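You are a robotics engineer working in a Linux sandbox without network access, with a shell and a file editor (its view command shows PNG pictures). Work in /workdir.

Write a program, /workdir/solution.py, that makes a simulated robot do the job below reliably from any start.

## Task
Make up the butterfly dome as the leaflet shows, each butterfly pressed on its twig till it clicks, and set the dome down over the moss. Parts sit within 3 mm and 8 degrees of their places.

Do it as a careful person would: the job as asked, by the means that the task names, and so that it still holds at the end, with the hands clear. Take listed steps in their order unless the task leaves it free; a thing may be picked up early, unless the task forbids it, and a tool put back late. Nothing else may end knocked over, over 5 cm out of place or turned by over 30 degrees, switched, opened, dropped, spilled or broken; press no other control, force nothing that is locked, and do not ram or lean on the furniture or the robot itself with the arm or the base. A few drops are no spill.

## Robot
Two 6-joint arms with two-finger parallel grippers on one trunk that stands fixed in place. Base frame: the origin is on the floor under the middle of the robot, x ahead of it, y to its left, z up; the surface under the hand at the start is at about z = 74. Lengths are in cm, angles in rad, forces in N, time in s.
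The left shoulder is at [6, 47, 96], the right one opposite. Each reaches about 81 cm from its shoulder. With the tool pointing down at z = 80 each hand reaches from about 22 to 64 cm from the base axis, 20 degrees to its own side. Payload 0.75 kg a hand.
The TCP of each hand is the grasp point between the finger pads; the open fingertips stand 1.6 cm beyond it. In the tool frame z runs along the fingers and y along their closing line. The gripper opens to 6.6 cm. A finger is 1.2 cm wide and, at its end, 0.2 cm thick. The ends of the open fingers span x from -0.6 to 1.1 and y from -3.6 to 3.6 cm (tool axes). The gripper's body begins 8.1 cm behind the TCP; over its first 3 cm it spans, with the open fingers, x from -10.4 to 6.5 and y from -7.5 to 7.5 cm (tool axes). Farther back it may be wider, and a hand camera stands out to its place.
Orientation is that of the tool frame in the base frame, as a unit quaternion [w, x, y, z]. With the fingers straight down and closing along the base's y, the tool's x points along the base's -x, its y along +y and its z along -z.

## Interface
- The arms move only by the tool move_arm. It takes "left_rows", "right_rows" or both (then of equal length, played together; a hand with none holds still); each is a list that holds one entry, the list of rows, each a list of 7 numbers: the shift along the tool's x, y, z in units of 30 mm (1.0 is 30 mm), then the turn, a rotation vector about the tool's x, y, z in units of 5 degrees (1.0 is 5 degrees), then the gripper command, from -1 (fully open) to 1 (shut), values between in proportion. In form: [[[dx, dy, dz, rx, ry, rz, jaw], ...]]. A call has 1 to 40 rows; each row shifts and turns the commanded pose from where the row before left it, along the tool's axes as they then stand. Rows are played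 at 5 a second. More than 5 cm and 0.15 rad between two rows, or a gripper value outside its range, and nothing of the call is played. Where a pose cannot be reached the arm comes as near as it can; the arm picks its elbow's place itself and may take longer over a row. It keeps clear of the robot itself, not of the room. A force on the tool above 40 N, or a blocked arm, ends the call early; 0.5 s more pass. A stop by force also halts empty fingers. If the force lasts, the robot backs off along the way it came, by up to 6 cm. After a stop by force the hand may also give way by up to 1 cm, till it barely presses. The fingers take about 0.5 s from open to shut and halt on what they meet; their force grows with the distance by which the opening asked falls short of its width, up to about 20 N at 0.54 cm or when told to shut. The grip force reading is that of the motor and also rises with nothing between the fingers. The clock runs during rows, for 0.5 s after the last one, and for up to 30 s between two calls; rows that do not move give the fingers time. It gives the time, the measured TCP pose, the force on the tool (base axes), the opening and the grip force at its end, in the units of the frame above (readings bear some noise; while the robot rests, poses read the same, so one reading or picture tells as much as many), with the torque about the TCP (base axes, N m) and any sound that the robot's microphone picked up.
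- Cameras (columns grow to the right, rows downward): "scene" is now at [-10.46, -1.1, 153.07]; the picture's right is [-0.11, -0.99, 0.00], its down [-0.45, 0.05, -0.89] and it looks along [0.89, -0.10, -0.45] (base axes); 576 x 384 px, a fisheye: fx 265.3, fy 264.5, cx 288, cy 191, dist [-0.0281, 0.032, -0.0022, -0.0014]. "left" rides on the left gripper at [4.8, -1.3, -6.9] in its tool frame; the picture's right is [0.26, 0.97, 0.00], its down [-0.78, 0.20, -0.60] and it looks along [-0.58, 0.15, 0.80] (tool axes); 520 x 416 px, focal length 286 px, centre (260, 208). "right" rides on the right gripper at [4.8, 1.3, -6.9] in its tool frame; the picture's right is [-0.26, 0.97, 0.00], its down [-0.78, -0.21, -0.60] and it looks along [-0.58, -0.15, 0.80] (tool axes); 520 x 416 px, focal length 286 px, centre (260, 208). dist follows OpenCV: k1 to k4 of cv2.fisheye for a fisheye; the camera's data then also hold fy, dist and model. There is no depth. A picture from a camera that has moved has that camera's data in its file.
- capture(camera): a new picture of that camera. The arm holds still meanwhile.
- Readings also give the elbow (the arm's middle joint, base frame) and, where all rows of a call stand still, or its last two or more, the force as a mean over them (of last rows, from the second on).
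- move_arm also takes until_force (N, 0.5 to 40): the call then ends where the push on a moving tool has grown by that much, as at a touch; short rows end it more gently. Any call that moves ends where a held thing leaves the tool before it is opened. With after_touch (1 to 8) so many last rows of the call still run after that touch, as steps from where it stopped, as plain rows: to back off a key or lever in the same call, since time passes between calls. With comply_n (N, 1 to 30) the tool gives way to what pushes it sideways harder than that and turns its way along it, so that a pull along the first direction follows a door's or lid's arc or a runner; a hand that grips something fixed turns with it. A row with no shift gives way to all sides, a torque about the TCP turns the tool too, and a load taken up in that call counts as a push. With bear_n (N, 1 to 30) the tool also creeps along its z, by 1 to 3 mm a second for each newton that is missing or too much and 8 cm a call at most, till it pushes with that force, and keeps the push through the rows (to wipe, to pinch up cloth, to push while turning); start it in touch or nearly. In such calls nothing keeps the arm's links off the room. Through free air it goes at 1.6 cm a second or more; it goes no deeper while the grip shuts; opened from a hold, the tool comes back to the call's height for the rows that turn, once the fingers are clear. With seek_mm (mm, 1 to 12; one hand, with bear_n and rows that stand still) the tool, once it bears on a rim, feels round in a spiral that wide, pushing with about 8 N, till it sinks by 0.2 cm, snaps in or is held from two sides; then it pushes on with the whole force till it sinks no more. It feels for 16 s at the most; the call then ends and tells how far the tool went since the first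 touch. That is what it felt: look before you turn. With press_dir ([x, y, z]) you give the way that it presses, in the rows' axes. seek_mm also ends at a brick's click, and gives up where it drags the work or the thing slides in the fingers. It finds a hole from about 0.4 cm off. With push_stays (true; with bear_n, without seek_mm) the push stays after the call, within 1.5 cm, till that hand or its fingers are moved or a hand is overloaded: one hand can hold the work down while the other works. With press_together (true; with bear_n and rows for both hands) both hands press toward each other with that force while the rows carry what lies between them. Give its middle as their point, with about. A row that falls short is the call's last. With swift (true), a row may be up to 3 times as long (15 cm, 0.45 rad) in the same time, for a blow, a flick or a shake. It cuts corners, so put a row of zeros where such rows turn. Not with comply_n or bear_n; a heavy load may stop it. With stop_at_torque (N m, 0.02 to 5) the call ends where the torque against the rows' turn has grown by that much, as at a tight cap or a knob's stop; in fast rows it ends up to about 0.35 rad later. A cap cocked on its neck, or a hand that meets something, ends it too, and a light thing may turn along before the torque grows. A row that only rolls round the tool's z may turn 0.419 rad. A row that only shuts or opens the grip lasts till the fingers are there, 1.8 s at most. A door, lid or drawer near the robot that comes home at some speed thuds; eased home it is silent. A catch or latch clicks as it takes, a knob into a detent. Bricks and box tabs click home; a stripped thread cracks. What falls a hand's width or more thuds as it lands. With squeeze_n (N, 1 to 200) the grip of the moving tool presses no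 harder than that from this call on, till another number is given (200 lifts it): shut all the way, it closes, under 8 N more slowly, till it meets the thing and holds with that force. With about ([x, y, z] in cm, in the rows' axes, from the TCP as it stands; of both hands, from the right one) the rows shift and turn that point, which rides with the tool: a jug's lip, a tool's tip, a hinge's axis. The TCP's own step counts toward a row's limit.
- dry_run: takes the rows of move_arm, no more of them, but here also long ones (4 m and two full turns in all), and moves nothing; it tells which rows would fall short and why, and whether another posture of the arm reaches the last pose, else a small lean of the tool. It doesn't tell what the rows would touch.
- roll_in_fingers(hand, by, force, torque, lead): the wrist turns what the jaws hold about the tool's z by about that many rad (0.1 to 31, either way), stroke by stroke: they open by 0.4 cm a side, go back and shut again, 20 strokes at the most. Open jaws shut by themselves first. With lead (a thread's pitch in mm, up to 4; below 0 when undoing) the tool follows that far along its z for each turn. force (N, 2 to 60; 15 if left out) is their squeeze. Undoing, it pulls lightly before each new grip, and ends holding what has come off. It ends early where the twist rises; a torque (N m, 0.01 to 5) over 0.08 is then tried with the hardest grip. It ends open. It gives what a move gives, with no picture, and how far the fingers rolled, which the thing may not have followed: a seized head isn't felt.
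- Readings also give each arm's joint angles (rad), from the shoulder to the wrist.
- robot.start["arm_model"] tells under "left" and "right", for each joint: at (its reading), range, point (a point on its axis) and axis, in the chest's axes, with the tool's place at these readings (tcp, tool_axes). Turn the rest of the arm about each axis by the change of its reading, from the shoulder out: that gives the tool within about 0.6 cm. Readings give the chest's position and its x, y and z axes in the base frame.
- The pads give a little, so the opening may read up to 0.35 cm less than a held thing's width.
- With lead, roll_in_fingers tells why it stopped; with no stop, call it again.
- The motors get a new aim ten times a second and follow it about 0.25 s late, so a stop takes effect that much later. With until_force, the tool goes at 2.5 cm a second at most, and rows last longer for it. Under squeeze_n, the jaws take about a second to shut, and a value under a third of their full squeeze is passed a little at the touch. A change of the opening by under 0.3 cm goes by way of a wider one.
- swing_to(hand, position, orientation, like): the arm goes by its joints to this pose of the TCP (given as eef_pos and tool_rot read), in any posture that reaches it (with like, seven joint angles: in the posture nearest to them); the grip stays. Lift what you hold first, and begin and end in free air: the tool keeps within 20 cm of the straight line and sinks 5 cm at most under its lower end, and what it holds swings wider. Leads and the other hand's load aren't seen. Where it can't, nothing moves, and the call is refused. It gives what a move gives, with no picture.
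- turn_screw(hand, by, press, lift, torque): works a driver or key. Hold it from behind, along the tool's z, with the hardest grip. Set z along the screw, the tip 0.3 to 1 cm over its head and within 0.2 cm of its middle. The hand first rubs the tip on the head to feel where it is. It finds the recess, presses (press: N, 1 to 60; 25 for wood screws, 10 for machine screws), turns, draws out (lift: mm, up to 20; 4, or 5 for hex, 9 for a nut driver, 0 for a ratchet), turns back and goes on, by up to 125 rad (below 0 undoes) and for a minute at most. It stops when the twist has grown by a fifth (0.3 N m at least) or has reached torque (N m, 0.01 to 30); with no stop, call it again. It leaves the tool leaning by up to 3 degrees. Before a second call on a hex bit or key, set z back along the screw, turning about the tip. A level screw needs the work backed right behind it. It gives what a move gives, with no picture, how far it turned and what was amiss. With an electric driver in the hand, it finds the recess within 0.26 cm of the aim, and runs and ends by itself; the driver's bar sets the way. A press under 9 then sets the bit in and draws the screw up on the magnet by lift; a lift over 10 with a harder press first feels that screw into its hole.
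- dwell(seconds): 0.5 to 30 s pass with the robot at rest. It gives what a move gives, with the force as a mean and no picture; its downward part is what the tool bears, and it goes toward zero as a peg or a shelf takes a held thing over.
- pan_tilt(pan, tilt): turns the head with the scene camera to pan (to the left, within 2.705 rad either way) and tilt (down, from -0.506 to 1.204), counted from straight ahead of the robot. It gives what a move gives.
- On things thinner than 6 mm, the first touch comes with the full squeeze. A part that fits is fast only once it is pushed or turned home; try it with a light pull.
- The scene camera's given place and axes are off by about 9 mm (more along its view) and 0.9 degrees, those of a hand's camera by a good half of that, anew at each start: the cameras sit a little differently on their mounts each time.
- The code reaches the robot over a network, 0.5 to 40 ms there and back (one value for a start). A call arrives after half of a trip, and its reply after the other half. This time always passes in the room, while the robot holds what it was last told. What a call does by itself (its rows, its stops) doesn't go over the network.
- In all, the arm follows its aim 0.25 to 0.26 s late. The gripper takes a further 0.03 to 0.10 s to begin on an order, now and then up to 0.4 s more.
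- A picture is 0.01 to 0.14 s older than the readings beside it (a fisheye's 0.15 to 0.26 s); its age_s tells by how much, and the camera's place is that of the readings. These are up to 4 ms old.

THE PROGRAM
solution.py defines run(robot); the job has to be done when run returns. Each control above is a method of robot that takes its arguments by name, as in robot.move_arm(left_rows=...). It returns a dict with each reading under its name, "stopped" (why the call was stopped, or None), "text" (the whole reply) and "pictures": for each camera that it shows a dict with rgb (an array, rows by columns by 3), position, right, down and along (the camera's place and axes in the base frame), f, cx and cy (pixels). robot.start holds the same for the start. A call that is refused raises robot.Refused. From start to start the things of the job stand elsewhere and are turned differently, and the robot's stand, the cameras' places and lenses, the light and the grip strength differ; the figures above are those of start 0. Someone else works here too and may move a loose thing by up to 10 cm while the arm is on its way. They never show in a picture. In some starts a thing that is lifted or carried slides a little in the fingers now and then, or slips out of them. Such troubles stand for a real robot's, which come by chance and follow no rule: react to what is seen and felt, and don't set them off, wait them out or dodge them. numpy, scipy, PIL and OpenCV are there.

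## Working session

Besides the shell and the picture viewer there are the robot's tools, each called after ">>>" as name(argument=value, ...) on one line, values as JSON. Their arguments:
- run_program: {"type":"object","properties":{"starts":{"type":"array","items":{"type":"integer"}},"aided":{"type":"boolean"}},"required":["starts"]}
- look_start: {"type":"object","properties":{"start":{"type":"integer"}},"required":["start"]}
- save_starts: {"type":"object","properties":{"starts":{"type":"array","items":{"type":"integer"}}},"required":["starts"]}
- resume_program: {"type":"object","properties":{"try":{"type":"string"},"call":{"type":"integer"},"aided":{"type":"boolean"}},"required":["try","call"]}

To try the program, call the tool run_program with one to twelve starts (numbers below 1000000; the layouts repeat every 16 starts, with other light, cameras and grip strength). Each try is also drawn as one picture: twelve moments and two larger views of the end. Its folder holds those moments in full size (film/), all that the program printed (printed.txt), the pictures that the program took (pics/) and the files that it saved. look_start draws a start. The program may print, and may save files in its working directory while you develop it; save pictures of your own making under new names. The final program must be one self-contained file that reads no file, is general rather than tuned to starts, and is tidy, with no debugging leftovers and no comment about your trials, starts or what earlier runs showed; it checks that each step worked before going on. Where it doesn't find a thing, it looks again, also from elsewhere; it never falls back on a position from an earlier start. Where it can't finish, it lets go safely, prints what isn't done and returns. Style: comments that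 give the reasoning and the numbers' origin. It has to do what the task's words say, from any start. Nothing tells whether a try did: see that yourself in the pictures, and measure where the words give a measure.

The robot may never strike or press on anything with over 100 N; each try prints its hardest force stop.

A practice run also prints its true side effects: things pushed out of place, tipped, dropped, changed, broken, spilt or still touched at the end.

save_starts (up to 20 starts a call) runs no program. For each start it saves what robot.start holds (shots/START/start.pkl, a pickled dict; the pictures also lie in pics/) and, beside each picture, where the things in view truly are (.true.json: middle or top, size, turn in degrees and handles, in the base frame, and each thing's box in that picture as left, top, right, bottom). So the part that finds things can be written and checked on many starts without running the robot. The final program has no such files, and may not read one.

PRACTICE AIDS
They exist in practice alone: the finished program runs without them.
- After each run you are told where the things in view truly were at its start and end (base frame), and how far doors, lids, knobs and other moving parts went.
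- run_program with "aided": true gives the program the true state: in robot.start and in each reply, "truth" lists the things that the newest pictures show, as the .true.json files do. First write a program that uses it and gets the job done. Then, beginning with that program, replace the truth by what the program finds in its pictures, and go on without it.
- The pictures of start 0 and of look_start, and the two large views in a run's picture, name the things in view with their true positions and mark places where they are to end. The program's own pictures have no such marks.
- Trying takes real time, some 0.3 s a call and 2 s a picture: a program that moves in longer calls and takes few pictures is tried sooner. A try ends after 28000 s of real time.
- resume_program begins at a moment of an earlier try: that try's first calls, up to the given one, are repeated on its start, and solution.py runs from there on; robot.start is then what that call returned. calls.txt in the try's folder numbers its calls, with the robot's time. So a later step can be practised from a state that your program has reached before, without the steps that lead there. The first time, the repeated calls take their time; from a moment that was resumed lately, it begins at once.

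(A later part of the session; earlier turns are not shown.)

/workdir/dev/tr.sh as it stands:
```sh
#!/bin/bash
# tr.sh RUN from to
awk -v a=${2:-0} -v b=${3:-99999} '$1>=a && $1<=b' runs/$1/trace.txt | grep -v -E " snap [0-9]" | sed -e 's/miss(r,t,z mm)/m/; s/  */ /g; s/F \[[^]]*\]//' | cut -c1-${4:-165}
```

>>> run_program(starts=[65,66,67,68,70,71,72,75,76,77,78,79])

```text
start 65: the program ran to its end; ended at 1288 s after 728 calls; force stops 0; side effects: none; picture: runs/024_start65/film.png
truly, at the start (base frame, cm): toadstool middle [52.3, 18.8, 77.2], turned 102.0 degrees; toadstool middle [68.3, 18.2, 77.2], turned 164.0 degrees; crystal point middle [57.3, 28.8, 77.8], turned 151.0 degrees; long twig middle [44.0, 14.5, 79.9], turned -90.0 degrees; long twig middle [56.0, 14.5, 79.9], turned -90.0 degrees; short twig middle [62.0, 14.5, 78.2], turned -90.0 degrees; clear dome middle [61.8, -21.5, 83.3], turned -90.0 degrees; blue butterfly middle [50.1, -16.5, 77.0], turned -90.0 degrees; orange butterfly middle [42.6, -25.0, 77.0], turned -90.0 degrees; yellow butterfly middle [42.6, -16.5, 77.0], turned -90.0 degrees; pink butterfly middle [50.1, -25.0, 77.0], turned -90.0 degrees; mossy base middle [54.5, -1.5, 76.3], turned -90.0 degrees; butterfly dome project board middle [53.5, -1.5, 75.3], turned -90.0 degrees
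truly, at the end (base frame, cm): toadstool middle [49.7, -1.5, 78.3], turned 141.0 degrees; crystal point middle [59.5, -1.4, 78.9], turned 88.0 degrees; long twig middle [57.0, -4.5, 80.9], turned -134.0 degrees; long twig middle [57.0, 1.6, 80.9], turned -100.0 degrees; short twig middle [52.4, 2.0, 79.2], turned -103.0 degrees; short twig middle [52.3, -4.9, 79.2], turned -180.0 degrees; clear dome middle [54.6, -1.6, 84.9], turned -66.0 degrees; blue butterfly middle [57.0, 1.6, 85.8], turned -89.0 degrees; orange butterfly middle [57.0, -4.5, 85.8], turned -90.0 degrees; yellow butterfly middle [52.4, 2.0, 82.4], turned -91.0 degrees; pink butterfly middle [52.4, -4.9, 82.4], turned -91.0 degrees

start 66: the program ran to its end; ended at 1328 s after 709 calls; force stops 0; side effects: none; picture: runs/024_start66/film.png
truly, at the start (base frame, cm): toadstool middle [66.1, 15.3, 76.1], turned -103.0 degrees; toadstool middle [30.5, 22.3, 76.1], turned 33.0 degrees; crystal point middle [37.2, 8.1, 77.8], turned -48.0 degrees; long twig middle [39.0, 14.5, 79.9], turned -90.0 degrees; long twig middle [51.0, 14.5, 79.9], turned -90.0 degrees; short twig middle [57.0, 14.5, 78.2], turned -90.0 degrees; short twig middle [45.0, 14.5, 78.2], turned -90.0 degrees; clear dome middle [58.1, -22.4, 83.3], turned -116.0 degrees; blue butterfly middle [45.1, -16.5, 77.0], turned -90.0 degrees; orange butterfly middle [37.6, -25.0, 77.0], turned -90.0 degrees; yellow butterfly middle [37.6, -16.5, 77.0], turned -90.0 degrees; pink butterfly middle [45.1, -25.0, 77.0], turned -90.0 degrees; mossy base middle [49.5, -1.5, 76.3], turned -90.0 degrees; butterfly dome project board middle [48.5, -1.5, 75.3], turned -90.0 degrees
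truly, at the end (base frame, cm): toadstool middle [44.9, -1.6, 78.3], turned -116.0 degrees; crystal point middle [54.6, -1.6, 78.9], turned -29.0 degrees; long twig middle [52.1, -4.7, 80.9], turned -123.0 degrees; long twig middle [52.1, 1.5, 80.9], turned -89.0 degrees; short twig middle [47.5, 1.9, 79.2], turned -102.0 degrees; short twig middle [47.5, -5.0, 79.2], turned 166.0 degrees; clear dome middle [49.7, -1.6, 84.9], turned -116.0 degrees; blue butterfly middle [52.1, 1.5, 85.8], turned -90.0 degrees; orange butterfly middle [52.1, -4.7, 85.8], turned -92.0 degrees; yellow butterfly middle [47.5, 1.9, 82.4], turned -90.0 degrees; pink butterfly middle [47.5, -5.0, 82.4], turned -90.0 degrees
Trouble: the blue butterfly can't be put there as it is held.
Trouble: the right arm was stopped: stopped in row 12 (right hand): the held thing left the tool; the commanded pose is now the measured one.

start 67: the program ran to its end; ended at 1293 s after 721 calls; force stops 0; side effects: none; picture: runs/024_start67/film.png
truly, at the start (base frame, cm): toadstool middle [30.5, -13.4, 75.1], turned 113.0 degrees; toadstool middle [39.8, 27.6, 76.1], turned -59.0 degrees; crystal point middle [37.1, 2.3, 77.8], turned -92.0 degrees; long twig middle [39.0, 9.5, 79.9], turned -90.0 degrees; long twig middle [51.0, 9.5, 79.9], turned -90.0 degrees; short twig middle [57.0, 9.5, 78.2], turned -90.0 degrees; short twig middle [45.0, 9.5, 78.2], turned -90.0 degrees; clear dome middle [56.8, -26.5, 83.3], turned -90.0 degrees; blue butterfly middle [45.1, -21.5, 77.0], turned -90.0 degrees; orange butterfly middle [37.6, -30.0, 77.0], turned -90.0 degrees; yellow butterfly middle [37.6, -21.5, 77.0], turned -90.0 degrees; pink butterfly middle [45.1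, -30.0, 77.0], turned -90.0 degrees; mossy base middle [49.5, -6.5, 76.3], turned -90.0 degrees; butterfly dome project board middle [48.5, -6.5, 75.3], turned -90.0 degrees; green t-shirt middle [66.5, -57.4, 77.5], its own corners (two of the hem, then the upper outer ends) [[62.2, -57.4, 74.5], [66.5, -59.0, 74.5], [71.4, -65.4, 74.5], [65.4, -46.8, 74.7]], the middle of its top edge [71.5, -54.9, 74.5], 20% lying open; shirt basket middle [67.0, -57.0, 76.5], turned -90.0 degrees
truly, at the end (base frame, cm): toadstool middle [44.9, -6.4, 78.3], turned -91.0 degrees; crystal point middle [54.6, -6.4, 78.9], turned -90.0 degrees; long twig middle [52.1, -9.5, 80.9], turned -111.0 degrees; long twig middle [52.1, -3.2, 80.9], turned -103.0 degrees; short twig middle [47.6, -3.0, 79.2], turned -99.0 degrees; short twig middle [47.5, -9.8, 79.2], turned -65.0 degrees; clear dome middle [49.7, -6.3, 84.9], turned -39.0 degrees; blue butterfly middle [52.2, -3.2, 85.8], turned -90.0 degrees; orange butterfly middle [52.2, -9.5, 85.8], turned -89.0 degrees; yellow butterfly middle [47.6, -3.0, 82.4], turned -91.0 degrees; pink butterfly middle [47.6, -9.8, 82.4], turned -89.0 degrees
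Trouble: the right arm was stopped: stopped in row 10 (right hand): the held thing left the tool; the commanded pose is now the measured one.

start 68: the program ran to its end; ended at 1172 s after 649 calls; force stops 0; side effects: none; picture: runs/024_start68/film.png
truly, at the start (base frame, cm): toadstool middle [33.6, 2.7, 77.2], turned 100.0 degrees; toadstool middle [39.6, 35.6, 77.2], turned -45.0 degrees; crystal point middle [50.7, 35.8, 77.8], turned -52.0 degrees; long twig middle [39.0, 19.5, 79.9], turned -90.0 degrees; long twig middle [51.0, 19.5, 79.9], turned -90.0 degrees; short twig middle [57.0, 19.5, 78.2], turned -90.0 degrees; short twig middle [45.0, 19.5, 78.2], turned -90.0 degrees; clear dome middle [56.8, -16.5, 83.3], turned -90.0 degrees; blue butterfly middle [45.1, -11.5, 77.0], turned -90.0 degrees; orange butterfly middle [37.6, -20.0, 77.0], turned -90.0 degrees; yellow butterfly middle [37.6, -11.5, 77.0], turned -90.0 degrees; pink butterfly middle [45.1, -20.0, 77.0], turned -90.0 degrees; mossy base middle [49.5, 3.5, 76.3], turned -90.0 degrees; butterfly dome project board middle [48.5, 3.5, 75.3], turned -90.0 degrees
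truly, at the end (base frame, cm): toadstool middle [49.2, 3.6, 78.3], turned 89.0 degrees; toadstool middle [44.7, 3.5, 78.3], turned 55.0 degrees; crystal point middle [54.4, 3.7, 78.9], turned 151.0 degrees; long twig middle [51.9, 0.5, 80.9], turned 137.0 degrees; long twig middle [51.9, 6.8, 80.9], turned -96.0 degrees; short twig middle [47.3, 7.0, 79.2], turned -101.0 degrees; short twig middle [47.3, 0.2, 79.2], turned 160.0 degrees; clear dome middle [49.6, 3.7, 84.9], turned -52.0 degrees; blue butterfly middle [51.9, 6.8, 85.8], turned -88.0 degrees; orange butterfly middle [52.0, 0.5, 85.8], turned -89.0 degrees; yellow butterfly middle [47.3, 7.0, 82.4], turned -88.0 degrees; pink butterfly middle [47.3, 0.2, 82.4], turned -88.0 degrees

start 70: the program ran to its end; ended at 1493 s after 952 calls; force stops 0; side effects: none; picture: runs/024_start70/film.png
truly, at the start (base frame, cm): toadstool middle [30.0, 16.2, 77.2], turned -171.0 degrees; crystal point middle [55.3, 26.1, 77.8], turned 179.0 degrees; long twig middle [34.0, 19.5, 79.9], turned -90.0 degrees; long twig middle [46.0, 19.5, 79.9], turned -90.0 degrees; short twig middle [40.0, 19.5, 78.2], turned -90.0 degrees; clear dome middle [51.8, -16.5, 83.3], turned -90.0 degrees; blue butterfly middle [40.1, -11.5, 77.0], turned -90.0 degrees; orange butterfly middle [32.6, -20.0, 77.0], turned -90.0 degrees; yellow butterfly middle [32.6, -11.5, 77.0], turned -90.0 degrees; pink butterfly middle [40.1, -20.0, 77.0], turned -90.0 degrees; mossy base middle [44.5, 3.5, 76.3], turned -90.0 degrees; butterfly dome project board middle [43.5, 3.5, 75.3], turned -90.0 degrees; purple t-shirt middle [62.5, 54.4, 77.5], its own corners (two of the hem, then the upper outer ends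) [[66.8, 54.4, 74.5], [62.5, 56.0, 74.5], [57.6, 62.4, 74.5], [63.5, 43.8, 74.7]], the middle of its top edge [57.4, 52.0, 74.5], 20% lying open; shirt basket middle [62.0, 54.0, 76.5], turned -90.0 degrees; butterfly dome leaflet middle [75.4, 5.4, 87.3], turned -100.0 degrees
truly, at the end (base frame, cm): toadstool middle [39.9, 3.5, 78.3], turned 68.0 degrees; toadstool middle [44.4, 3.6, 78.3], turned 73.0 degrees; crystal point middle [49.5, 3.7, 78.9], turned 151.0 degrees; long twig middle [47.1, 0.6, 80.9], turned 75.0 degrees; long twig middle [47.0, 6.8, 80.9], turned -104.0 degrees; short twig middle [42.4, 6.9, 79.2], turned -115.0 degrees; short twig middle [42.5, 0.2, 79.2], turned 154.0 degrees; clear dome middle [44.5, 3.7, 84.9], turned -72.0 degrees; blue butterfly middle [47.0, 6.8, 85.8], turned -89.0 degrees; orange butterfly middle [47.2, 0.6, 85.8], turned -88.0 degrees; yellow butterfly middle [42.4, 6.9, 82.4], turned -88.0 degrees; pink butterfly middle [42.6, 0.2, 82.4], turned -89.0 degrees

start 71: the program ran to its end; ended at 1293 s after 714 calls; force stops 0; side effects: none; picture: runs/024_start71/film.png
truly, at the start (base frame, cm): toadstool middle [28.1, 14.1, 77.2], turned -157.0 degrees; toadstool middle [60.3, 11.0, 76.1], turned -72.0 degrees; crystal point middle [25.6, 11.6, 74.8], turned 37.0 degrees; long twig middle [34.0, 14.5, 79.9], turned -90.0 degrees; long twig middle [46.0, 14.5, 79.9], turned -90.0 degrees; short twig middle [52.0, 14.5, 78.2], turned -90.0 degrees; short twig middle [40.0, 14.5, 78.2], turned -90.0 degrees; clear dome middle [51.8, -21.5, 83.3], turned -90.0 degrees; blue butterfly middle [40.1, -16.5, 77.0], turned -90.0 degrees; orange butterfly middle [32.6, -25.0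, 77.0], turned -90.0 degrees; yellow butterfly middle [32.6, -16.5, 77.0], turned -90.0 degrees; pink butterfly middle [40.1, -25.0, 77.0], turned -90.0 degrees; mossy base middle [44.5, -1.5, 76.3], turned -90.0 degrees; butterfly dome project board middle [43.5, -1.5, 75.3], turned -90.0 degrees; purple t-shirt middle [62.5, 49.4, 77.5], its own corners (two of the hem, then the upper outer ends) [[66.8, 49.4, 74.5], [62.5, 51.0, 74.5], [57.6, 57.4, 74.5], [63.5, 38.8, 74.7]], the middle of its top edge [57.4, 47.0, 74.5], 20% lying open
truly, at the end (base frame, cm): toadstool middle [39.9, -1.4, 78.3], turned -174.0 degrees; toadstool middle [44.4, -1.4, 78.3], turned -120.0 degrees; crystal point middle [49.6, -1.5, 78.9], turned -104.0 degrees; long twig middle [47.0, -4.6, 80.9], turned -117.0 degrees; long twig middle [47.1, 1.6, 80.9], turned -100.0 degrees; short twig middle [42.5, 2.0, 79.2], turned -102.0 degrees; short twig middle [42.4, -4.8, 79.2], turned 160.0 degrees; clear dome middle [44.5, -1.6, 84.9], turned -64.0 degrees; blue butterfly middle [47.2, 1.6, 85.8], turned -91.0 degrees; orange butterfly middle [47.1, -4.6, 85.8], turned -91.0 degrees; yellow butterfly middle [42.6, 2.0, 82.4], turned -91.0 degrees; pink butterfly middle [42.5, -4.8, 82.4], turned -91.0 degrees
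Trouble: the yellow butterfly isn't where it was.

start 72: the program ran to its end; ended at 1204 s after 647 calls; force stops 0; side effects: none; picture: runs/024_start72/film.png
truly, at the start (base frame, cm): toadstool middle [54.1, 18.5, 77.2], turned -19.0 degrees; toadstool middle [31.2, 19.3, 77.2], turned -179.0 degrees; crystal point middle [53.9, 2.9, 77.8], turned 147.0 degrees; long twig middle [29.0, 14.5, 79.9], turned -90.0 degrees; long twig middle [41.0, 14.5, 79.9], turned -90.0 degrees; short twig middle [47.0, 14.5, 78.2], turned -90.0 degrees; short twig middle [35.0, 14.5, 78.2], turned -90.0 degrees; clear dome middle [46.8, -21.5, 83.3], turned -90.0 degrees; blue butterfly middle [35.1, -16.5, 77.0], turned -90.0 degrees; orange butterfly middle [27.6, -25.0, 77.0], turned -90.0 degrees; yellow butterfly middle [27.6, -16.5, 77.0], turned -90.0 degrees; pink butterfly middle [35.1, -25.0, 77.0], turned -90.0 degrees; mossy base middle [39.5, -1.5, 76.3], turned -90.0 degrees; butterfly dome project board middle [38.5, -1.5, 75.3], turned -90.0 degrees; butterfly dome leaflet middle [70.1, 8.7, 87.3], turned -86.0 degrees; purple t-shirt middle [57.5, 49.4, 77.5], its own corners (two of the hem, then the upper outer ends) [[61.8, 49.4, 74.5], [57.5, 51.0, 74.5], [52.6, 57.4, 74.5], [58.6, 38.8, 74.7]], the middle of its top edge [52.5, 46.9, 74.5], 20% lying open
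truly, at the end (base frame, cm): toadstool middle [39.3, -1.5, 78.3], turned -48.0 degrees; toadstool middle [34.8, -1.6, 78.3], turned -119.0 degrees; crystal point middle [44.5, -1.5, 78.9], turned 88.0 degrees; long twig middle [42.0, -4.6, 80.9], turned -125.0 degrees; long twig middle [41.9, 1.6, 80.9], turned 35.0 degrees; short twig middle [37.4, 1.9, 79.2], turned -108.0 degrees; short twig middle [37.5, -4.9, 79.2], turned -66.0 degrees; clear dome middle [39.7, -1.4, 84.9], turned -66.0 degrees; blue butterfly middle [42.0, 1.6, 85.8], turned -90.0 degrees; orange butterfly middle [42.1, -4.6, 85.8], turned -90.0 degrees; yellow butterfly middle [37.4, 1.9, 82.4], turned -90.0 degrees; pink butterfly middle [37.5, -4.9, 82.4], turned -88.0 degrees; green t-shirt middle [56.5, -52.4, 77.5], its own corners (two of the hem, then the upper outer ends) [[52.2, -52.4, 74.5], [56.5, -54.0, 74.5], [61.4, -60.4, 74.5], [55.4, -41.8, 74.7]], the middle of its top edge [61.5, -49.9, 74.5], 20% lying open; purple t-shirt middle [57.5, 49.4, 77.5], its own corners (two of the hem, then the upper outer ends) [[61.8, 49.4, 74.5], [57.5, 51.0, 74.5], [52.6, 57.4, 74.5], [58.6, 38.8, 74.7]], the middle of its top edge [52.5, 46.9, 74.5], 20% lying open

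start 75: the program ran to its end; ended at 1245 s after 679 calls; force stops 0; side effects: none; picture: runs/024_start75/film.png
truly, at the start (base frame, cm): toadstool middle [61.3, 4.8, 77.2], turned 159.0 degrees; toadstool middle [60.2, -4.3, 77.2], turned 73.0 degrees; crystal point middle [29.5, -11.3, 76.7], turned 49.0 degrees; long twig middle [39.0, 4.5, 79.9], turned -90.0 degrees; long twig middle [51.0, 4.5, 79.9], turned -90.0 degrees; short twig middle [57.0, 4.5, 78.2], turned -90.0 degrees; short twig middle [45.0, 4.5, 78.2], turned -90.0 degrees; clear dome middle [56.8, -31.5, 83.3], turned -90.0 degrees; blue butterfly middle [45.1, -26.5, 77.0], turned -90.0 degrees; orange butterfly middle [37.6, -35.0, 77.0], turned -90.0 degrees; yellow butterfly middle [37.6, -26.5, 77.0], turned -90.0 degrees; pink butterfly middle [45.1, -35.0, 77.0], turned -90.0 degrees; mossy base middle [49.5, -11.5, 76.3], turned -90.0 degrees; butterfly dome project board middle [48.5, -11.5, 75.3], turned -90.0 degrees; butterfly dome leaflet middle [80.7, -17.4, 87.3], turned -100.0 degrees
truly, at the end (base frame, cm): toadstool middle [44.9, -11.5, 78.3], turned -171.0 degrees; toadstool middle [49.3, -11.5, 78.3], turned -16.0 degrees; crystal point middle [54.5, -11.5, 78.9], turned -92.0 degrees; long twig middle [52.0, -14.6, 80.9], turned -110.0 degrees; long twig middle [52.0, -8.4, 80.9], turned -168.0 degrees; short twig middle [47.5, -8.1, 79.2], turned -108.0 degrees; short twig middle [47.4, -14.9, 79.2], turned -93.0 degrees; clear dome middle [49.7, -11.6, 84.9], turned -64.0 degrees; blue butterfly middle [52.1, -8.4, 85.8], turned -91.0 degrees; orange butterfly middle [52.0, -14.6, 85.8], turned -89.0 degrees; yellow butterfly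 middle [47.5, -8.1, 82.4], turned -90.0 degrees; pink butterfly middle [47.5, -14.9, 82.4], turned -90.0 degrees

start 76: the program ran to its end; ended at 1218 s after 687 calls; force stops 0; side effects: none; picture: runs/024_start76/film.png
truly, at the start (base frame, cm): toadstool middle [36.5, 22.3, 77.2], turned -17.0 degrees; toadstool middle [63.8, -0.3, 77.2], turned -42.0 degrees; crystal point middle [45.9, 9.0, 77.8], turned -71.0 degrees; long twig middle [39.0, 14.5, 79.9], turned -90.0 degrees; long twig middle [51.0, 14.5, 79.9], turned -90.0 degrees; short twig middle [57.0, 14.5, 78.2], turned -90.0 degrees; short twig middle [45.0, 14.5, 78.2], turned -90.0 degrees; clear dome middle [59.4, -26.4, 83.3], turned 95.0 degrees; blue butterfly middle [45.1, -16.5, 77.0], turned -90.0 degrees; orange butterfly middle [37.6, -25.0, 77.0], turned -90.0 degrees; yellow butterfly middle [37.6, -16.5, 77.0], turned -90.0 degrees; pink butterfly middle [45.1, -25.0, 77.0], turned -90.0 degrees; mossy base middle [49.5, -1.5, 76.3], turned -90.0 degrees; butterfly dome project board middle [48.5, -1.5, 75.3], turned -90.0 degrees
truly, at the end (base frame, cm): toadstool middle [49.4, -1.5, 78.3], turned 102.0 degrees; toadstool middle [44.9, -1.5, 78.3], turned 7.0 degrees; crystal point middle [54.5, -1.5, 78.9], turned -92.0 degrees; long twig middle [52.0, -4.6, 80.9], turned 139.0 degrees; long twig middle [52.1, 1.6, 80.9], turned -105.0 degrees; short twig middle [47.5, 1.9, 79.2], turned -102.0 degrees; short twig middle [47.5, -4.9, 79.2], turned 172.0 degrees; clear dome middle [49.4, -1.5, 84.9], turned 120.0 degrees; blue butterfly middle [52.1, 1.6, 85.8], turned -91.0 degrees; orange butterfly middle [52.1, -4.6, 85.8], turned -89.0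 degrees; yellow butterfly middle [47.5, 1.9, 82.4], turned -90.0 degrees; pink butterfly middle [47.5, -4.9, 82.4], turned -90.0 degrees

start 77: the program ran to its end; ended at 1275 s after 705 calls; force stops 0; side effects: none; picture: runs/024_start77/film.png
truly, at the start (base frame, cm): toadstool middle [44.2, 33.8, 75.3], turned 175.0 degrees; toadstool middle [57.5, -7.8, 77.2], turned -95.0 degrees; crystal point middle [55.4, 16.5, 77.8], turned -145.0 degrees; long twig middle [34.0, 14.5, 79.9], turned -90.0 degrees; long twig middle [46.0, 14.5, 79.9], turned -90.0 degrees; short twig middle [52.0, 14.5, 78.2], turned -90.0 degrees; short twig middle [40.0, 14.5, 78.2], turned -90.0 degrees; clear dome middle [54.4, -25.9, 83.3], turned -94.0 degrees; blue butterfly middle [40.1, -16.5, 77.0], turned -90.0 degrees; orange butterfly middle [32.6, -25.0, 77.0], turned -90.0 degrees; yellow butterfly middle [32.6, -16.5, 77.0], turned -90.0 degrees; pink butterfly middle [40.1, -25.0, 77.0], turned -90.0 degrees; mossy base middle [44.5, -1.5, 76.3], turned -90.0 degrees; butterfly dome project board middle [43.5, -1.5, 75.3], turned -90.0 degrees
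truly, at the end (base frame, cm): toadstool middle [39.9, -1.3, 78.3], turned 66.0 degrees; toadstool middle [44.4, -1.3, 78.3], turned -56.0 degrees; crystal point middle [49.6, -1.3, 78.9], turned -90.0 degrees; long twig middle [47.1, -4.4, 80.9], turned -88.0 degrees; long twig middle [47.1, 1.8, 80.9], turned -106.0 degrees; short twig middle [42.5, 2.1, 79.2], turned -112.0 degrees; short twig middle [42.5, -4.7, 79.2], turned 166.0 degrees; clear dome middle [44.5, -1.4, 84.9], turned -63.0 degrees; blue butterfly middle [47.2, 1.8, 85.8], turned -91.0 degrees; orange butterfly middle [47.2, -4.4, 85.8], turned -90.0 degrees; yellow butterfly middle [42.5, 2.1, 82.4], turned -91.0 degrees; pink butterfly middle [42.5, -4.7, 82.4], turned -92.0 degrees

start 78: the program ran to its end; ended at 1193 s after 673 calls; force stops 0; side effects: none; picture: runs/024_start78/film.png
truly, at the start (base frame, cm): toadstool middle [45.4, 26.7, 77.2], turned 16.0 degrees; toadstool middle [33.1, 4.0, 77.2], turned -129.0 degrees; crystal point middle [56.2, 30.8, 77.8], turned 161.0 degrees; long twig middle [39.0, 14.5, 79.9], turned -90.0 degrees; long twig middle [51.0, 14.5, 79.9], turned -90.0 degrees; short twig middle [45.0, 14.5, 78.2], turned -90.0 degrees; clear dome middle [56.8, -21.5, 83.3], turned -90.0 degrees; blue butterfly middle [45.1, -16.5, 77.0], turned -90.0 degrees; orange butterfly middle [37.6, -25.0, 77.0], turned -90.0 degrees; yellow butterfly middle [37.6, -16.5, 77.0], turned -90.0 degrees; pink butterfly middle [45.1, -25.0, 77.0], turned -90.0 degrees; mossy base middle [49.5, -1.5, 76.3], turned -90.0 degrees; butterfly dome project board middle [48.5, -1.5, 75.3], turned -90.0 degrees; purple t-shirt middle [67.5,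 49.4, 77.5], its own corners (two of the hem, then the upper outer ends) [[71.8, 49.4, 74.5], [67.5, 51.0, 74.5], [62.6, 57.4, 74.5], [68.6, 38.8, 74.7]], the middle of its top edge [62.5, 46.9, 74.5], 20% lying open; shirt basket middle [67.0, 49.0, 76.5], turned -90.0 degrees
truly, at the end (base frame, cm): toadstool middle [44.6, -1.4, 78.3], turned -114.0 degrees; crystal point middle [54.4, -1.4, 78.9], turned 30.0 degrees; long twig middle [51.9, -4.4, 80.9], turned -107.0 degrees; long twig middle [51.9, 1.8, 80.9], turned -96.0 degrees; short twig middle [47.3, 2.0, 79.2], turned -101.0 degrees; short twig middle [47.3, -4.7, 79.2], turned 164.0 degrees; clear dome middle [49.5, -1.3, 84.9], turned -76.0 degrees; blue butterfly middle [51.9, 1.8, 85.8], turned -89.0 degrees; orange butterfly middle [51.9, -4.4, 85.8], turned -89.0 degrees; yellow butterfly middle [47.3, 2.1, 82.4], turned -89.0 degrees; pink butterfly middle [47.3, -4.7, 82.4], turned -90.0 degrees

start 79: the program ran to its end; ended at 1452 s after 777 calls; force stops 0; side effects: none; picture: runs/024_start79/film.png
truly, at the start (base frame, cm): toadstool middle [44.6, 17.1, 77.2], turned 12.0 degrees; toadstool middle [44.6, -3.8, 77.2], turned -128.0 degrees; long twig middle [49.0, 14.5, 79.9], turned -90.0 degrees; long twig middle [61.0, 14.5, 79.9], turned -90.0 degrees; clear dome middle [66.8, -21.5, 83.3], turned -90.0 degrees; blue butterfly middle [55.1, -16.5, 77.0], turned -90.0 degrees; orange butterfly middle [47.6, -25.0, 77.0], turned -90.0 degrees; yellow butterfly middle [47.6, -16.5, 77.0], turned -90.0 degrees; pink butterfly middle [55.1, -25.0, 77.0], turned -90.0 degrees; mossy base middle [59.5, -1.5, 76.3], turned -90.0 degrees; butterfly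 dome project board middle [58.5, -1.5, 75.3], turned -90.0 degrees
truly, at the end (base frame, cm): toadstool middle [59.4, -1.3, 78.3], turned 29.0 degrees; toadstool middle [54.9, -1.3, 78.3], turned -33.0 degrees; crystal point middle [64.6, -1.3, 78.9], turned -148.0 degrees; long twig middle [62.2, -4.4, 80.9], turned -112.0 degrees; long twig middle [62.1, 1.8, 80.9], turned -87.0 degrees; short twig middle [57.5, 2.0, 79.2], turned -133.0 degrees; short twig middle [57.6, -4.7, 79.2], turned -27.0 degrees; clear dome middle [59.8, -1.4, 84.9], turned -66.0 degrees; blue butterfly middle [62.2, 1.8, 85.8], turned -89.0 degrees; orange butterfly middle [62.2, -4.4, 85.8], turned -90.0 degrees; yellow butterfly middle [57.6, 2.0, 82.4], turned -90.0 degrees; pink butterfly middle [57.6, -4.7, 82.4], turned -91.0 degrees
Trouble: the toadstool isn't where it was.
```

```bash
cd /workdir; for s in 65 66 67 68 70 71 72 75 76 77 78 79; do echo "== $s"; grep -E "FAILED|FORGET|thud|Traceback" runs/024_start$s/trace.txt | cut -c1-170; grep -c "^[0-9]* PRESS" runs/024_start$s/trace.txt; done
```

```text
== 65
15
== 66
933 FAILED the blue butterfly can't be put there as it is held
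937 FAILED the blue butterfly can't be put there as it is held
974 FORGET blue butterfly
1195   TEXT ['heard: thud', 'stopped in row 12 (right hand): the held thing left the tool; the commanded pose is now the measured one']
1195 FAILED the right arm was stopped: stopped in row 12 (right hand): the held thing left the tool; the commanded pose is now the measured one
1202 FORGET dome
13
== 67
1176 FAILED the right arm was stopped: stopped in row 10 (right hand): the held thing left the tool; the commanded pose is now the measured one
1183 FORGET dome
14
== 68
12
== 70
27
== 71
828 FAILED the yellow butterfly isn't where it was
834 FORGET yellow butterfly
1020 FAILED the right hand has nowhere to look from
14
== 72
12
== 75
325 FAILED the right hand has nowhere to look from
13
== 76
14
== 77
14
== 78
14
== 79
333   TEXT ['heard: thud']
335 FAILED the toadstool isn't where it was
341 FORGET toadstool
16
```

View /workdir/runs/024_start66/film.png

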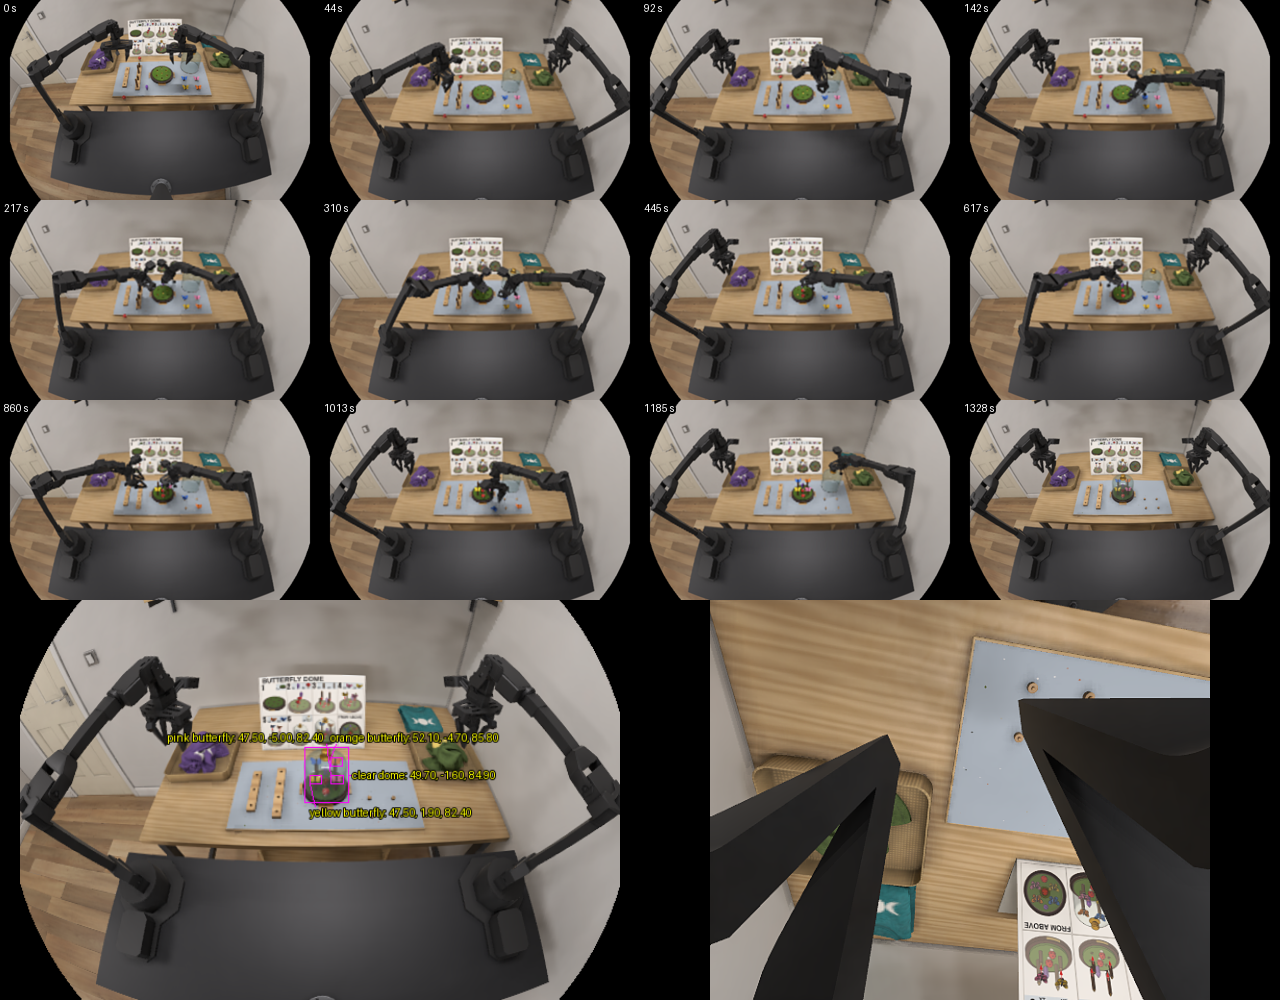

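```bash
cd /workdir && dev/tr.sh 024_start66 1165 1260 170; echo ......; dev/tr.sh 024_start67 1160 1185 170
```

```text
1172 travel left [ 33.3 35.35 111.77] tilt -3 head -23 miss [ 0.18 0. -0.03] q [-0.4 -0.15 1.55 0. 1.8 0. ] call 620
1177 travel right [ 54.39 -23.28 96.09] tilt 35 head 22 miss [-0.06 -0.16 -0.03] q [ 0.48 0.29 1.65 -0.1 0.6 0.16] call 621
1177 fit 266 dome [0.93] [161] [ 57.5 -22.1 75.34] lean 0.1 yaw -7 moved [0.05 0.04 0.12] 
1179 glide r to [ 55.63 -22.91 93.8 ] m [-0.7 0.2 -0.2]  w 3.84 call 623
1180 glide r to [ 56.43 -22.57 92.57] m [1. 0.2 0.4]  w 3.84 call 624
1181 glide r to [ 57.07 -22.31 91.59] m [-0.2 0.1 -0.8]  w 3.84 call 625
1183 glide r to [ 57.49 -22.13 90.94] m [-0.7 0.3 -0.3]  w 3.84 call 626
1185 jaw 0 -> 2.81 4.1 call 627
1186 jaw 0 -> 2.72 24.2 call 628
1186 LIFT call 628
1188 glide r to [ 57.5 -22.1 75.94] m [-4.6 -0.3 -5.3]  w 2.72 call 629
1189 glide r to [ 57.5 -22.1 76.84] m [-4. -0.7 -7.4]  w 2.72 call 630
1192 glide r to [ 57.5 -22.1 78.34] m [-2.7 2.2 -5. ]  w 2.72 call 631
1192 fit 267 dome [0.95] [233] [ 57.33 -21.97 77.87] lean 0.2 yaw -8 moved [0.16 0.06 0.01] 
1192 BRING call 632
1195 TEXT ['heard: thud', 'stopped in row 12 (right hand): the held thing left the tool; the commanded pose is now the measured one']
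1195 FAILED the right arm was stopped: stopped in row 12 (right hand): the held thing left the tool; the commanded pose is now the measured one
1195 RELEASE call 633
1198 jaw 3.8 -> 3.8 0.1 call 635
1199 glide r to [ 55.81 -18.58 107.62] m [-2.7 0.8 12.9]  w 3.8 call 636
1200 glide r to [ 54.93 -19.04 108.82] m [-2. 0.6 7. ]  w 3.8 call 637
1202 glide r to [ 52.86 -20.13 111.63] m [-2.4 1.9 2. ]  w 3.8 call 638
1202 FORGET dome
1207 travel right [ 33.68 -35.36 111.64] tilt -3 head 23 miss [-0.3 -0.05 0.4 ] q [ 0.4 -0.15 1.55 0. 1.8 0. ] call 640
1212 travel right [ 47.01 -23.3 112.91] tilt 5 head 40 miss [-0.04 0.01 0.03] q [ 0.52 0.43 0.72 0.02 1.9 -0.17] call 641
1216 travel right [ 51.97 -30.78 111.47] tilt 12 head 80 miss [ 0.05 -0.05 -0.31] q [ 0.26 0.46 0.74 0.2 1.85 -1.07] call 643
1223 travel right [ 43.84 -13.85 111.47] tilt 12 head -10 miss [-0.06 0.02 0.02] q [ 0.79 0.53 0.63 -0.18 1.86 0.91] call 645
1223 SEARCH [154, 155, 156] missing [] 0s
1223 found dome [ 57.71 -21. 75.15] lean 0.1 yaw -4
1223 PLAN dome over the moss from [ 57.68 -21.01 90.28] 0.98 right [ 57.6 -21.09 91.52] tilt 35 head 46 dome ove 0.2s
1223 GRASP call 646
1234 travel right [ 55.4 -23.36 96.02] tilt 35 head 46 miss [-0.03 0.03 -0.3 ] q [ 0.36 0.34 1.57 0.39 0.71 -0.68] call 648
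1234 fit 268 dome [0.92] [166] [ 57.68 -21.07 75.36] lean 0.2 yaw -5 moved [-0.03 -0.07 0.22] 
1235 glide r to [ 56.2 -22.52 93.82] m [ 0.3 -1.4 2.5]  w 3.83 call 650
1237 glide r to [ 56.81 -21.91 92.6 ] m [-0.7 -0. 1.4]  w 3.83 call 651
1238 glide r to [ 57.3 -21.43 91.62] m [-0.3 -0. 0. ]  w 3.83 call 652
1239 glide r to [ 57.63 -21.1 90.96] m [-0.5 0.5 0.3]  w 3.83 call 653
1242 jaw 0 -> 2.77 7.3 call 654
1243 jaw 0 -> 2.75 23.2 call 655
1243 LIFT call 655
1244 glide r to [ 57.68 -21.07 75.96] m [-3.8 1.7 -5.3]  w 2.75 call 656
1246 glide r to [ 57.68 -21.07 76.86] m [-5.8 0.9 -9. ]  w 2.75 call 657
1249 glide r to [ 57.68 -21.07 78.36] m [-2.9 0.1 -5.5]  w 2.75 call 658
1249 fit 269 dome [0.87] [254] [ 57.38 -21.13 77.84] lean 0.9 yaw -4 moved [-0.05 0.01 -0. ] 
1249 BRING call 659
1256 travel right [ 48.98 -1.32 105.54] tilt 36 head 45 miss [ 0.11 -0.14 -0.24] q [ 0.83 0.57 0.87 -0.03 1.08 0.04] call 660
1256 INSERT call 660
1256 POST_WATCHER call 660
......
1160 glide r to [ 55.39 -27.03 93.79] m [-2.3 1. -1.6]  w 3.78 call 641
1161 glide r to [ 56.08 -26.73 92.5 ] m [-1.7 0.3 -1.5]  w 3.78 call 642
1163 glide r to [ 56.63 -26.48 91.46] m [-0.8 0.2 -0.5]  w 3.78 call 643
1164 glide r to [ 57. -26.32 90.77] m [-0.4 -0.2 -1.2]  w 3.78 call 644
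1166 jaw 0 -> 2.77 6.5 call 645
1168 jaw 0 -> 2.73 31.2 call 646
1168 LIFT call 646
1169 glide r to [ 57.03 -26.31 75.77] m [-1.9 0.1 -5. ]  w 2.73 call 647
1170 glide r to [ 57.03 -26.31 76.67] m [-4. 0.2 -7.6]  w 2.73 call 648
1173 glide r to [ 57.03 -26.31 78.17] m [-2.9 0.4 -4.9]  w 2.73 call 649
1173 fit 253 dome [0.94] [186] [ 56.73 -26.3 77.68] lean 0.9 yaw -7 moved [-0.12 0.05 0.03] 
1173 BRING call 650
1176 TEXT ['stopped in row 10 (right hand): the held thing left the tool; the commanded pose is now the measured one']
1176 FAILED the right arm was stopped: stopped in row 10 (right hand): the held thing left the tool; the commanded pose is now the measured one
1176 RELEASE call 651
1178 jaw 3.8 -> 3.79 0.1 call 653
1180 glide r to [ 55.88 -24.82 106.27] m [-1.9 -0.4 14.9]  w 3.79 call 654
1181 glide r to [ 55.05 -25.21 107.53] m [-1.7 -1. 9.2]  w 3.79 call 655
1183 glide r to [ 53.07 -26.13 110.5 ] m [-2.3 -0.4 5.5]  w 3.79 call 656
1183 FORGET dome
```

```bash
cd /workdir && dev/tr.sh 024_start66 900 1000 170 | grep -v nudge; echo ......; dev/tr.sh 024_start79 300 372 190
```

```text
900 travel right [ 45.11 -28.27 112.41] tilt 12 head 36 miss [ 0.06 0.02 -0.11] q [ 0.43 0.13 1.2 0.04 1.6 -0.19] call 485
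900 fit 197 dome [0.76] [55] [ 57.49 -22.11 75.21] lean 0.2 yaw -8 moved [-0.01 -0.02 0. ] 
900 PLAN blue butterfly on the rear left twig from [ 44.4 -16.25 77.61] 0.67 right [ 44.56 -16.44 78.36] tilt 25 head 32 blue but 0.2s
900 GRASP call 486
911 travel left [ 33.3 35.35 111.77] tilt -3 head -23 miss [0.09 0.01 0.03] q [-0.4 -0.15 1.55 0. 1.8 0. ] call 488
918 travel right [ 42.61 -17.67 83.35] tilt 25 head 32 miss [-0.08 -0.1 -0.07] q [ 0.7 0.37 1.95 -0.15 0.4 0.27] call 489
918 fit 198 blue butterfly [0.89] [196] [ 44.53 -16.39 76.29] lean 0.4 yaw -0 moved [ 0.11 -0.14 0.02] 
920 glide r to [ 43.44 -17.41 80.77] m [0.5 0.5 0.9]  w 5.1 call 491
922 glide r to [ 43.97 -17.06 79.41] m [ 1.3 -0.1 1.2]  w 5.1 call 492
923 glide r to [ 44.39 -16.78 78.32] m [ 0.4 -0.2 0.7]  w 5.1 call 493
924 glide r to [ 44.67 -16.6 77.59] m [-0.2 0.3 -0.1]  w 5.1 call 494
926 jaw 0 -> 4.11 4.6 call 495
928 jaw 0 -> 4.01 25.1 call 496
928 LIFT call 496
929 glide r to [ 44.53 -16.39 76.89] m [-1.6 -0.4 -2.8]  w 4.01 call 497
931 glide r to [ 44.53 -16.39 77.79] m [-2.6 -0.8 -3.8]  w 4.01 call 498
933 glide r to [ 44.53 -16.39 79.29] m [-0.9 1.4 -1.6]  w 4.01 call 499
933 fit 199 blue butterfly [0.8] [295] [ 44.44 -16.32 79.23] lean 1.4 yaw -2 moved [0.05 0.03 0.12] 
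933 BRING call 500
933 FAILED the blue butterfly can't be put there as it is held
933 LIFT call 500
934 glide r to [ 44.44 -16.32 79.83] m [ 0. 0.2 -1.2]  w 4.01 call 501
936 glide r to [ 44.44 -16.32 80.73] m [0.4 0.4 0.1]  w 4.01 call 502
937 glide r to [ 44.44 -16.32 82.23] m [-0.1 0.5 -0.3]  w 4.01 call 503
937 fit 200 blue butterfly [0.81] [297] [ 44.4 -16.29 82.24] lean 1.7 yaw -2 moved [-0.02 -0. 0.02] 
937 BRING call 504
937 FAILED the blue butterfly can't be put there as it is held
937 LIFT call 504
938 glide r to [ 44.4 -16.29 82.84] m [-0.3 -0. -0.7]  w 4.01 call 505
940 glide r to [ 44.4 -16.29 83.74] m [-0.7 -0.3 -0.4]  w 4.0 call 506
942 glide r to [ 44.4 -16.29 85.24] m [ 0.5 -0.2 -0.5]  w 4.0 call 507
942 BRING call 507
954 travel right [36.05 -8.54 80.29] tilt 25 head 176 miss [-0.01 0.11 0.21] q [ 0.78 0.85 1.17 0.34 1.42 -2.4 ] call 509
954 SET_DOWN call 509
956 glide r to [36.26 -8.74 77.3 ] m [-1.1 0.4 -1.4]  w 4.0 call 510
957 glide r to [36.26 -8.74 76.5 ] m [ 0.3 0.3 -0.1]  w 4.0 call 511
958 glide r to [36.26 -8.74 75.9 ] m [1.3 0. 0.6]  w 3.95 call 512
959 glide r to [36.26 -8.74 75.6 ] m [-0.6 -1.1 -1.3]  w 3.95 call 513
959 PRESS call 513
966 RELEASE call 519
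968 jaw 5.1 -> 5.06 0.0 call 521
970 glide r to [36.44 -8.66 77.24] m [-1.3 -1.1 -2.4]  w 5.06 call 522
971 glide r to [37.04 -8.73 78.72] m [-2.2 -1.1 -4.3]  w 5.06 call 523
974 glide r to [38.45 -8.89 82.19] m [-0.8 -0. -2.4]  w 5.06 call 524
974 FORGET blue butterfly
984 travel right [ 33.68 -35.36 111.64] tilt -3 head 23 miss [ 0.02 0.03 -0.07] q [ 0.4 -0.15 1.55 0. 1.8 0. ] call 526
987 travel right [ 45.1 -28.29 112.41] tilt 12 head 36 miss [-0.02 0.07 0.05] q [ 0.43 0.13 1.2 0.04 1.6 -0.19] call 527
987 fit 201 dome [0.8] [55] [ 57.48 -22.13 75.21] lean 0.2 yaw -8 moved [-0.01 -0.02 -0. ] 
992 travel right [ 29.5 -17. 99.12] tilt 5 head 62 miss [ 0.06 -0.01 -0.23] q [ 0.9 0.03 1.76 0.02 1.26 -0.18] call 529
996 travel right [ 38.2 -19.28 99.12] tilt 5 head 112 miss [-0.03 -0.03 0.03] q [ 0.67 0.21 1.52 0.09 1.38 -1.29] call 531
......
302 jaw 2.8 -> 2.85 0.1 call 125
303 glide r to [64.38 -1.38 80.09] m [-1. 0.3 -4.7]  w 2.85 call 126
305 glide r to [63.44 -1.98 81.15] m [-0.3 -0.3 -2.8]  w 2.85 call 127
307 glide r to [61.22 -3.39 83.64] m [-0.5 -0.2 -1.3]  w 2.85 call 128
307 fit 26 base [0.9 0.97] [379 179] [59.62 -1.22 77.49] lean 0.0 yaw 1 moved [-0.02 -0.02 -0. ] 
307 fit 29 crystal [0.94 0.58] [51 89] [64.65 -1.15 76.22] lean 0.3 yaw 61 moved [ 0.03 0. -0.07] 
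307 CHECK crystal in the rear hole True [ 0.03 0. -0.07] lean 0.3 yaw 60
316 travel right [ 54.01 -26.82 109.47] tilt 19 head 33 miss [ 0. 0.04 -0.2 ] q [ 0.38 0.37 0.99 0.07 1.46 -0.2 ] call 131
316 fit 30 dome [0.75] [56] [ 66.8 -21.27 75.03] lean 0.3 yaw -3 moved [-0.05 -0.01 -0. ] 
316 PLAN toadstool in the middle hole from [44.62 -3.55 78.6 ] 0.72 right [44.45 -3.49 78.94] tilt 40 head -21 toadstoo 0.4s
316 PLAN toadstool in the middle hole from [44.64 17.4 78.57] 0.66 left [44.42 17.62 78.87] tilt 50 head -46 toadstoo 0.4s
316 GRASP call 132
325 travel left [ 33.42 35.48 111.89] tilt -3 head -23 miss [ 0.11 0.03 -0.15] q [-0.4 -0.15 1.55 0. 1.8 0. ] call 133
333 TEXT ['heard: thud']
335 travel right [41.16 -2.23 83.16] tilt 40 head -21 miss [-0.09 -0.03 -0.31] q [ 1.13 0.89 1.09 -0.75 1.22 1.79] call 135
335 fit 31 toadstool [0.] [120] [44.61 -3.55 75.18] lean 0.2 yaw -1 moved [0. 0. 0.] 
335 FAILED the toadstool isn't where it was
335 RELEASE call 136
337 glide r to [40.78 -2.16 82.84] m [-1. -0.3 -3.7]  w 3.4 call 138
338 glide r to [39.95 -1.83 84.13] m [-1. -0.4 -2.8]  w 3.4 call 139
341 glide r to [37.99 -1.07 87.17] m [ 0.7 -0. -1.8]  w 3.4 call 140
341 FORGET toadstool
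352 travel right [ 33.56 -35.48 111.83] tilt -3 head 23 miss [-0.11 0.07 -0.16] q [ 0.4 -0.15 1.55 0. 1.8 0. ] call 142
357 travel right [ 53.96 -26.83 109.47] tilt 19 head 33 miss [-0.14 0.01 0.03] q [ 0.38 0.36 0.99 0.07 1.46 -0.2 ] call 143
357 fit 32 dome [0.75] [56] [ 66.89 -21.23 75.03] lean 0.3 yaw -3 moved [0.09 0.04 0. ] 
360 travel right [38.33 -9.46 99.71] tilt 5 head 58 miss [ 0.02 0.07 -0.25] q [ 0.86 0.43 1.19 0.01 1.44 -0.17] call 145
365 travel right [ 45.11 -12.17 99.71] tilt 5 head 108 miss [ 0.06 -0.03 -0.05] q [ 0.7 0.6 0.91 0.08 1.61 -1.19] call 147
370 travel right [36. -4.04 99.71] tilt 5 head 18 miss [ 0.09 -0.02 -0.38] q [ 0.98 0.56 0.96 -0.05 1.55 0.66] call 149
370 SEARCH [40, 41, 42] missing [] 1s
370 found toadstool [48.19 -7.54 75.2 ] lean 71.8 yaw -46
370 PLAN toadstool in the middle hole from [44.64 17.4 78.57] 0.66 left [44.42 17.62 78.87] tilt 50 head -46 toadstoo 0.4s
370 PLAN toadstool in the middle hole from [50.33 -9.98 76.27] 0.02 right [ 50.12 -10.08 76.8 ] tilt 3 head -41 stopover 5.4s
370 GRASP call 150
```

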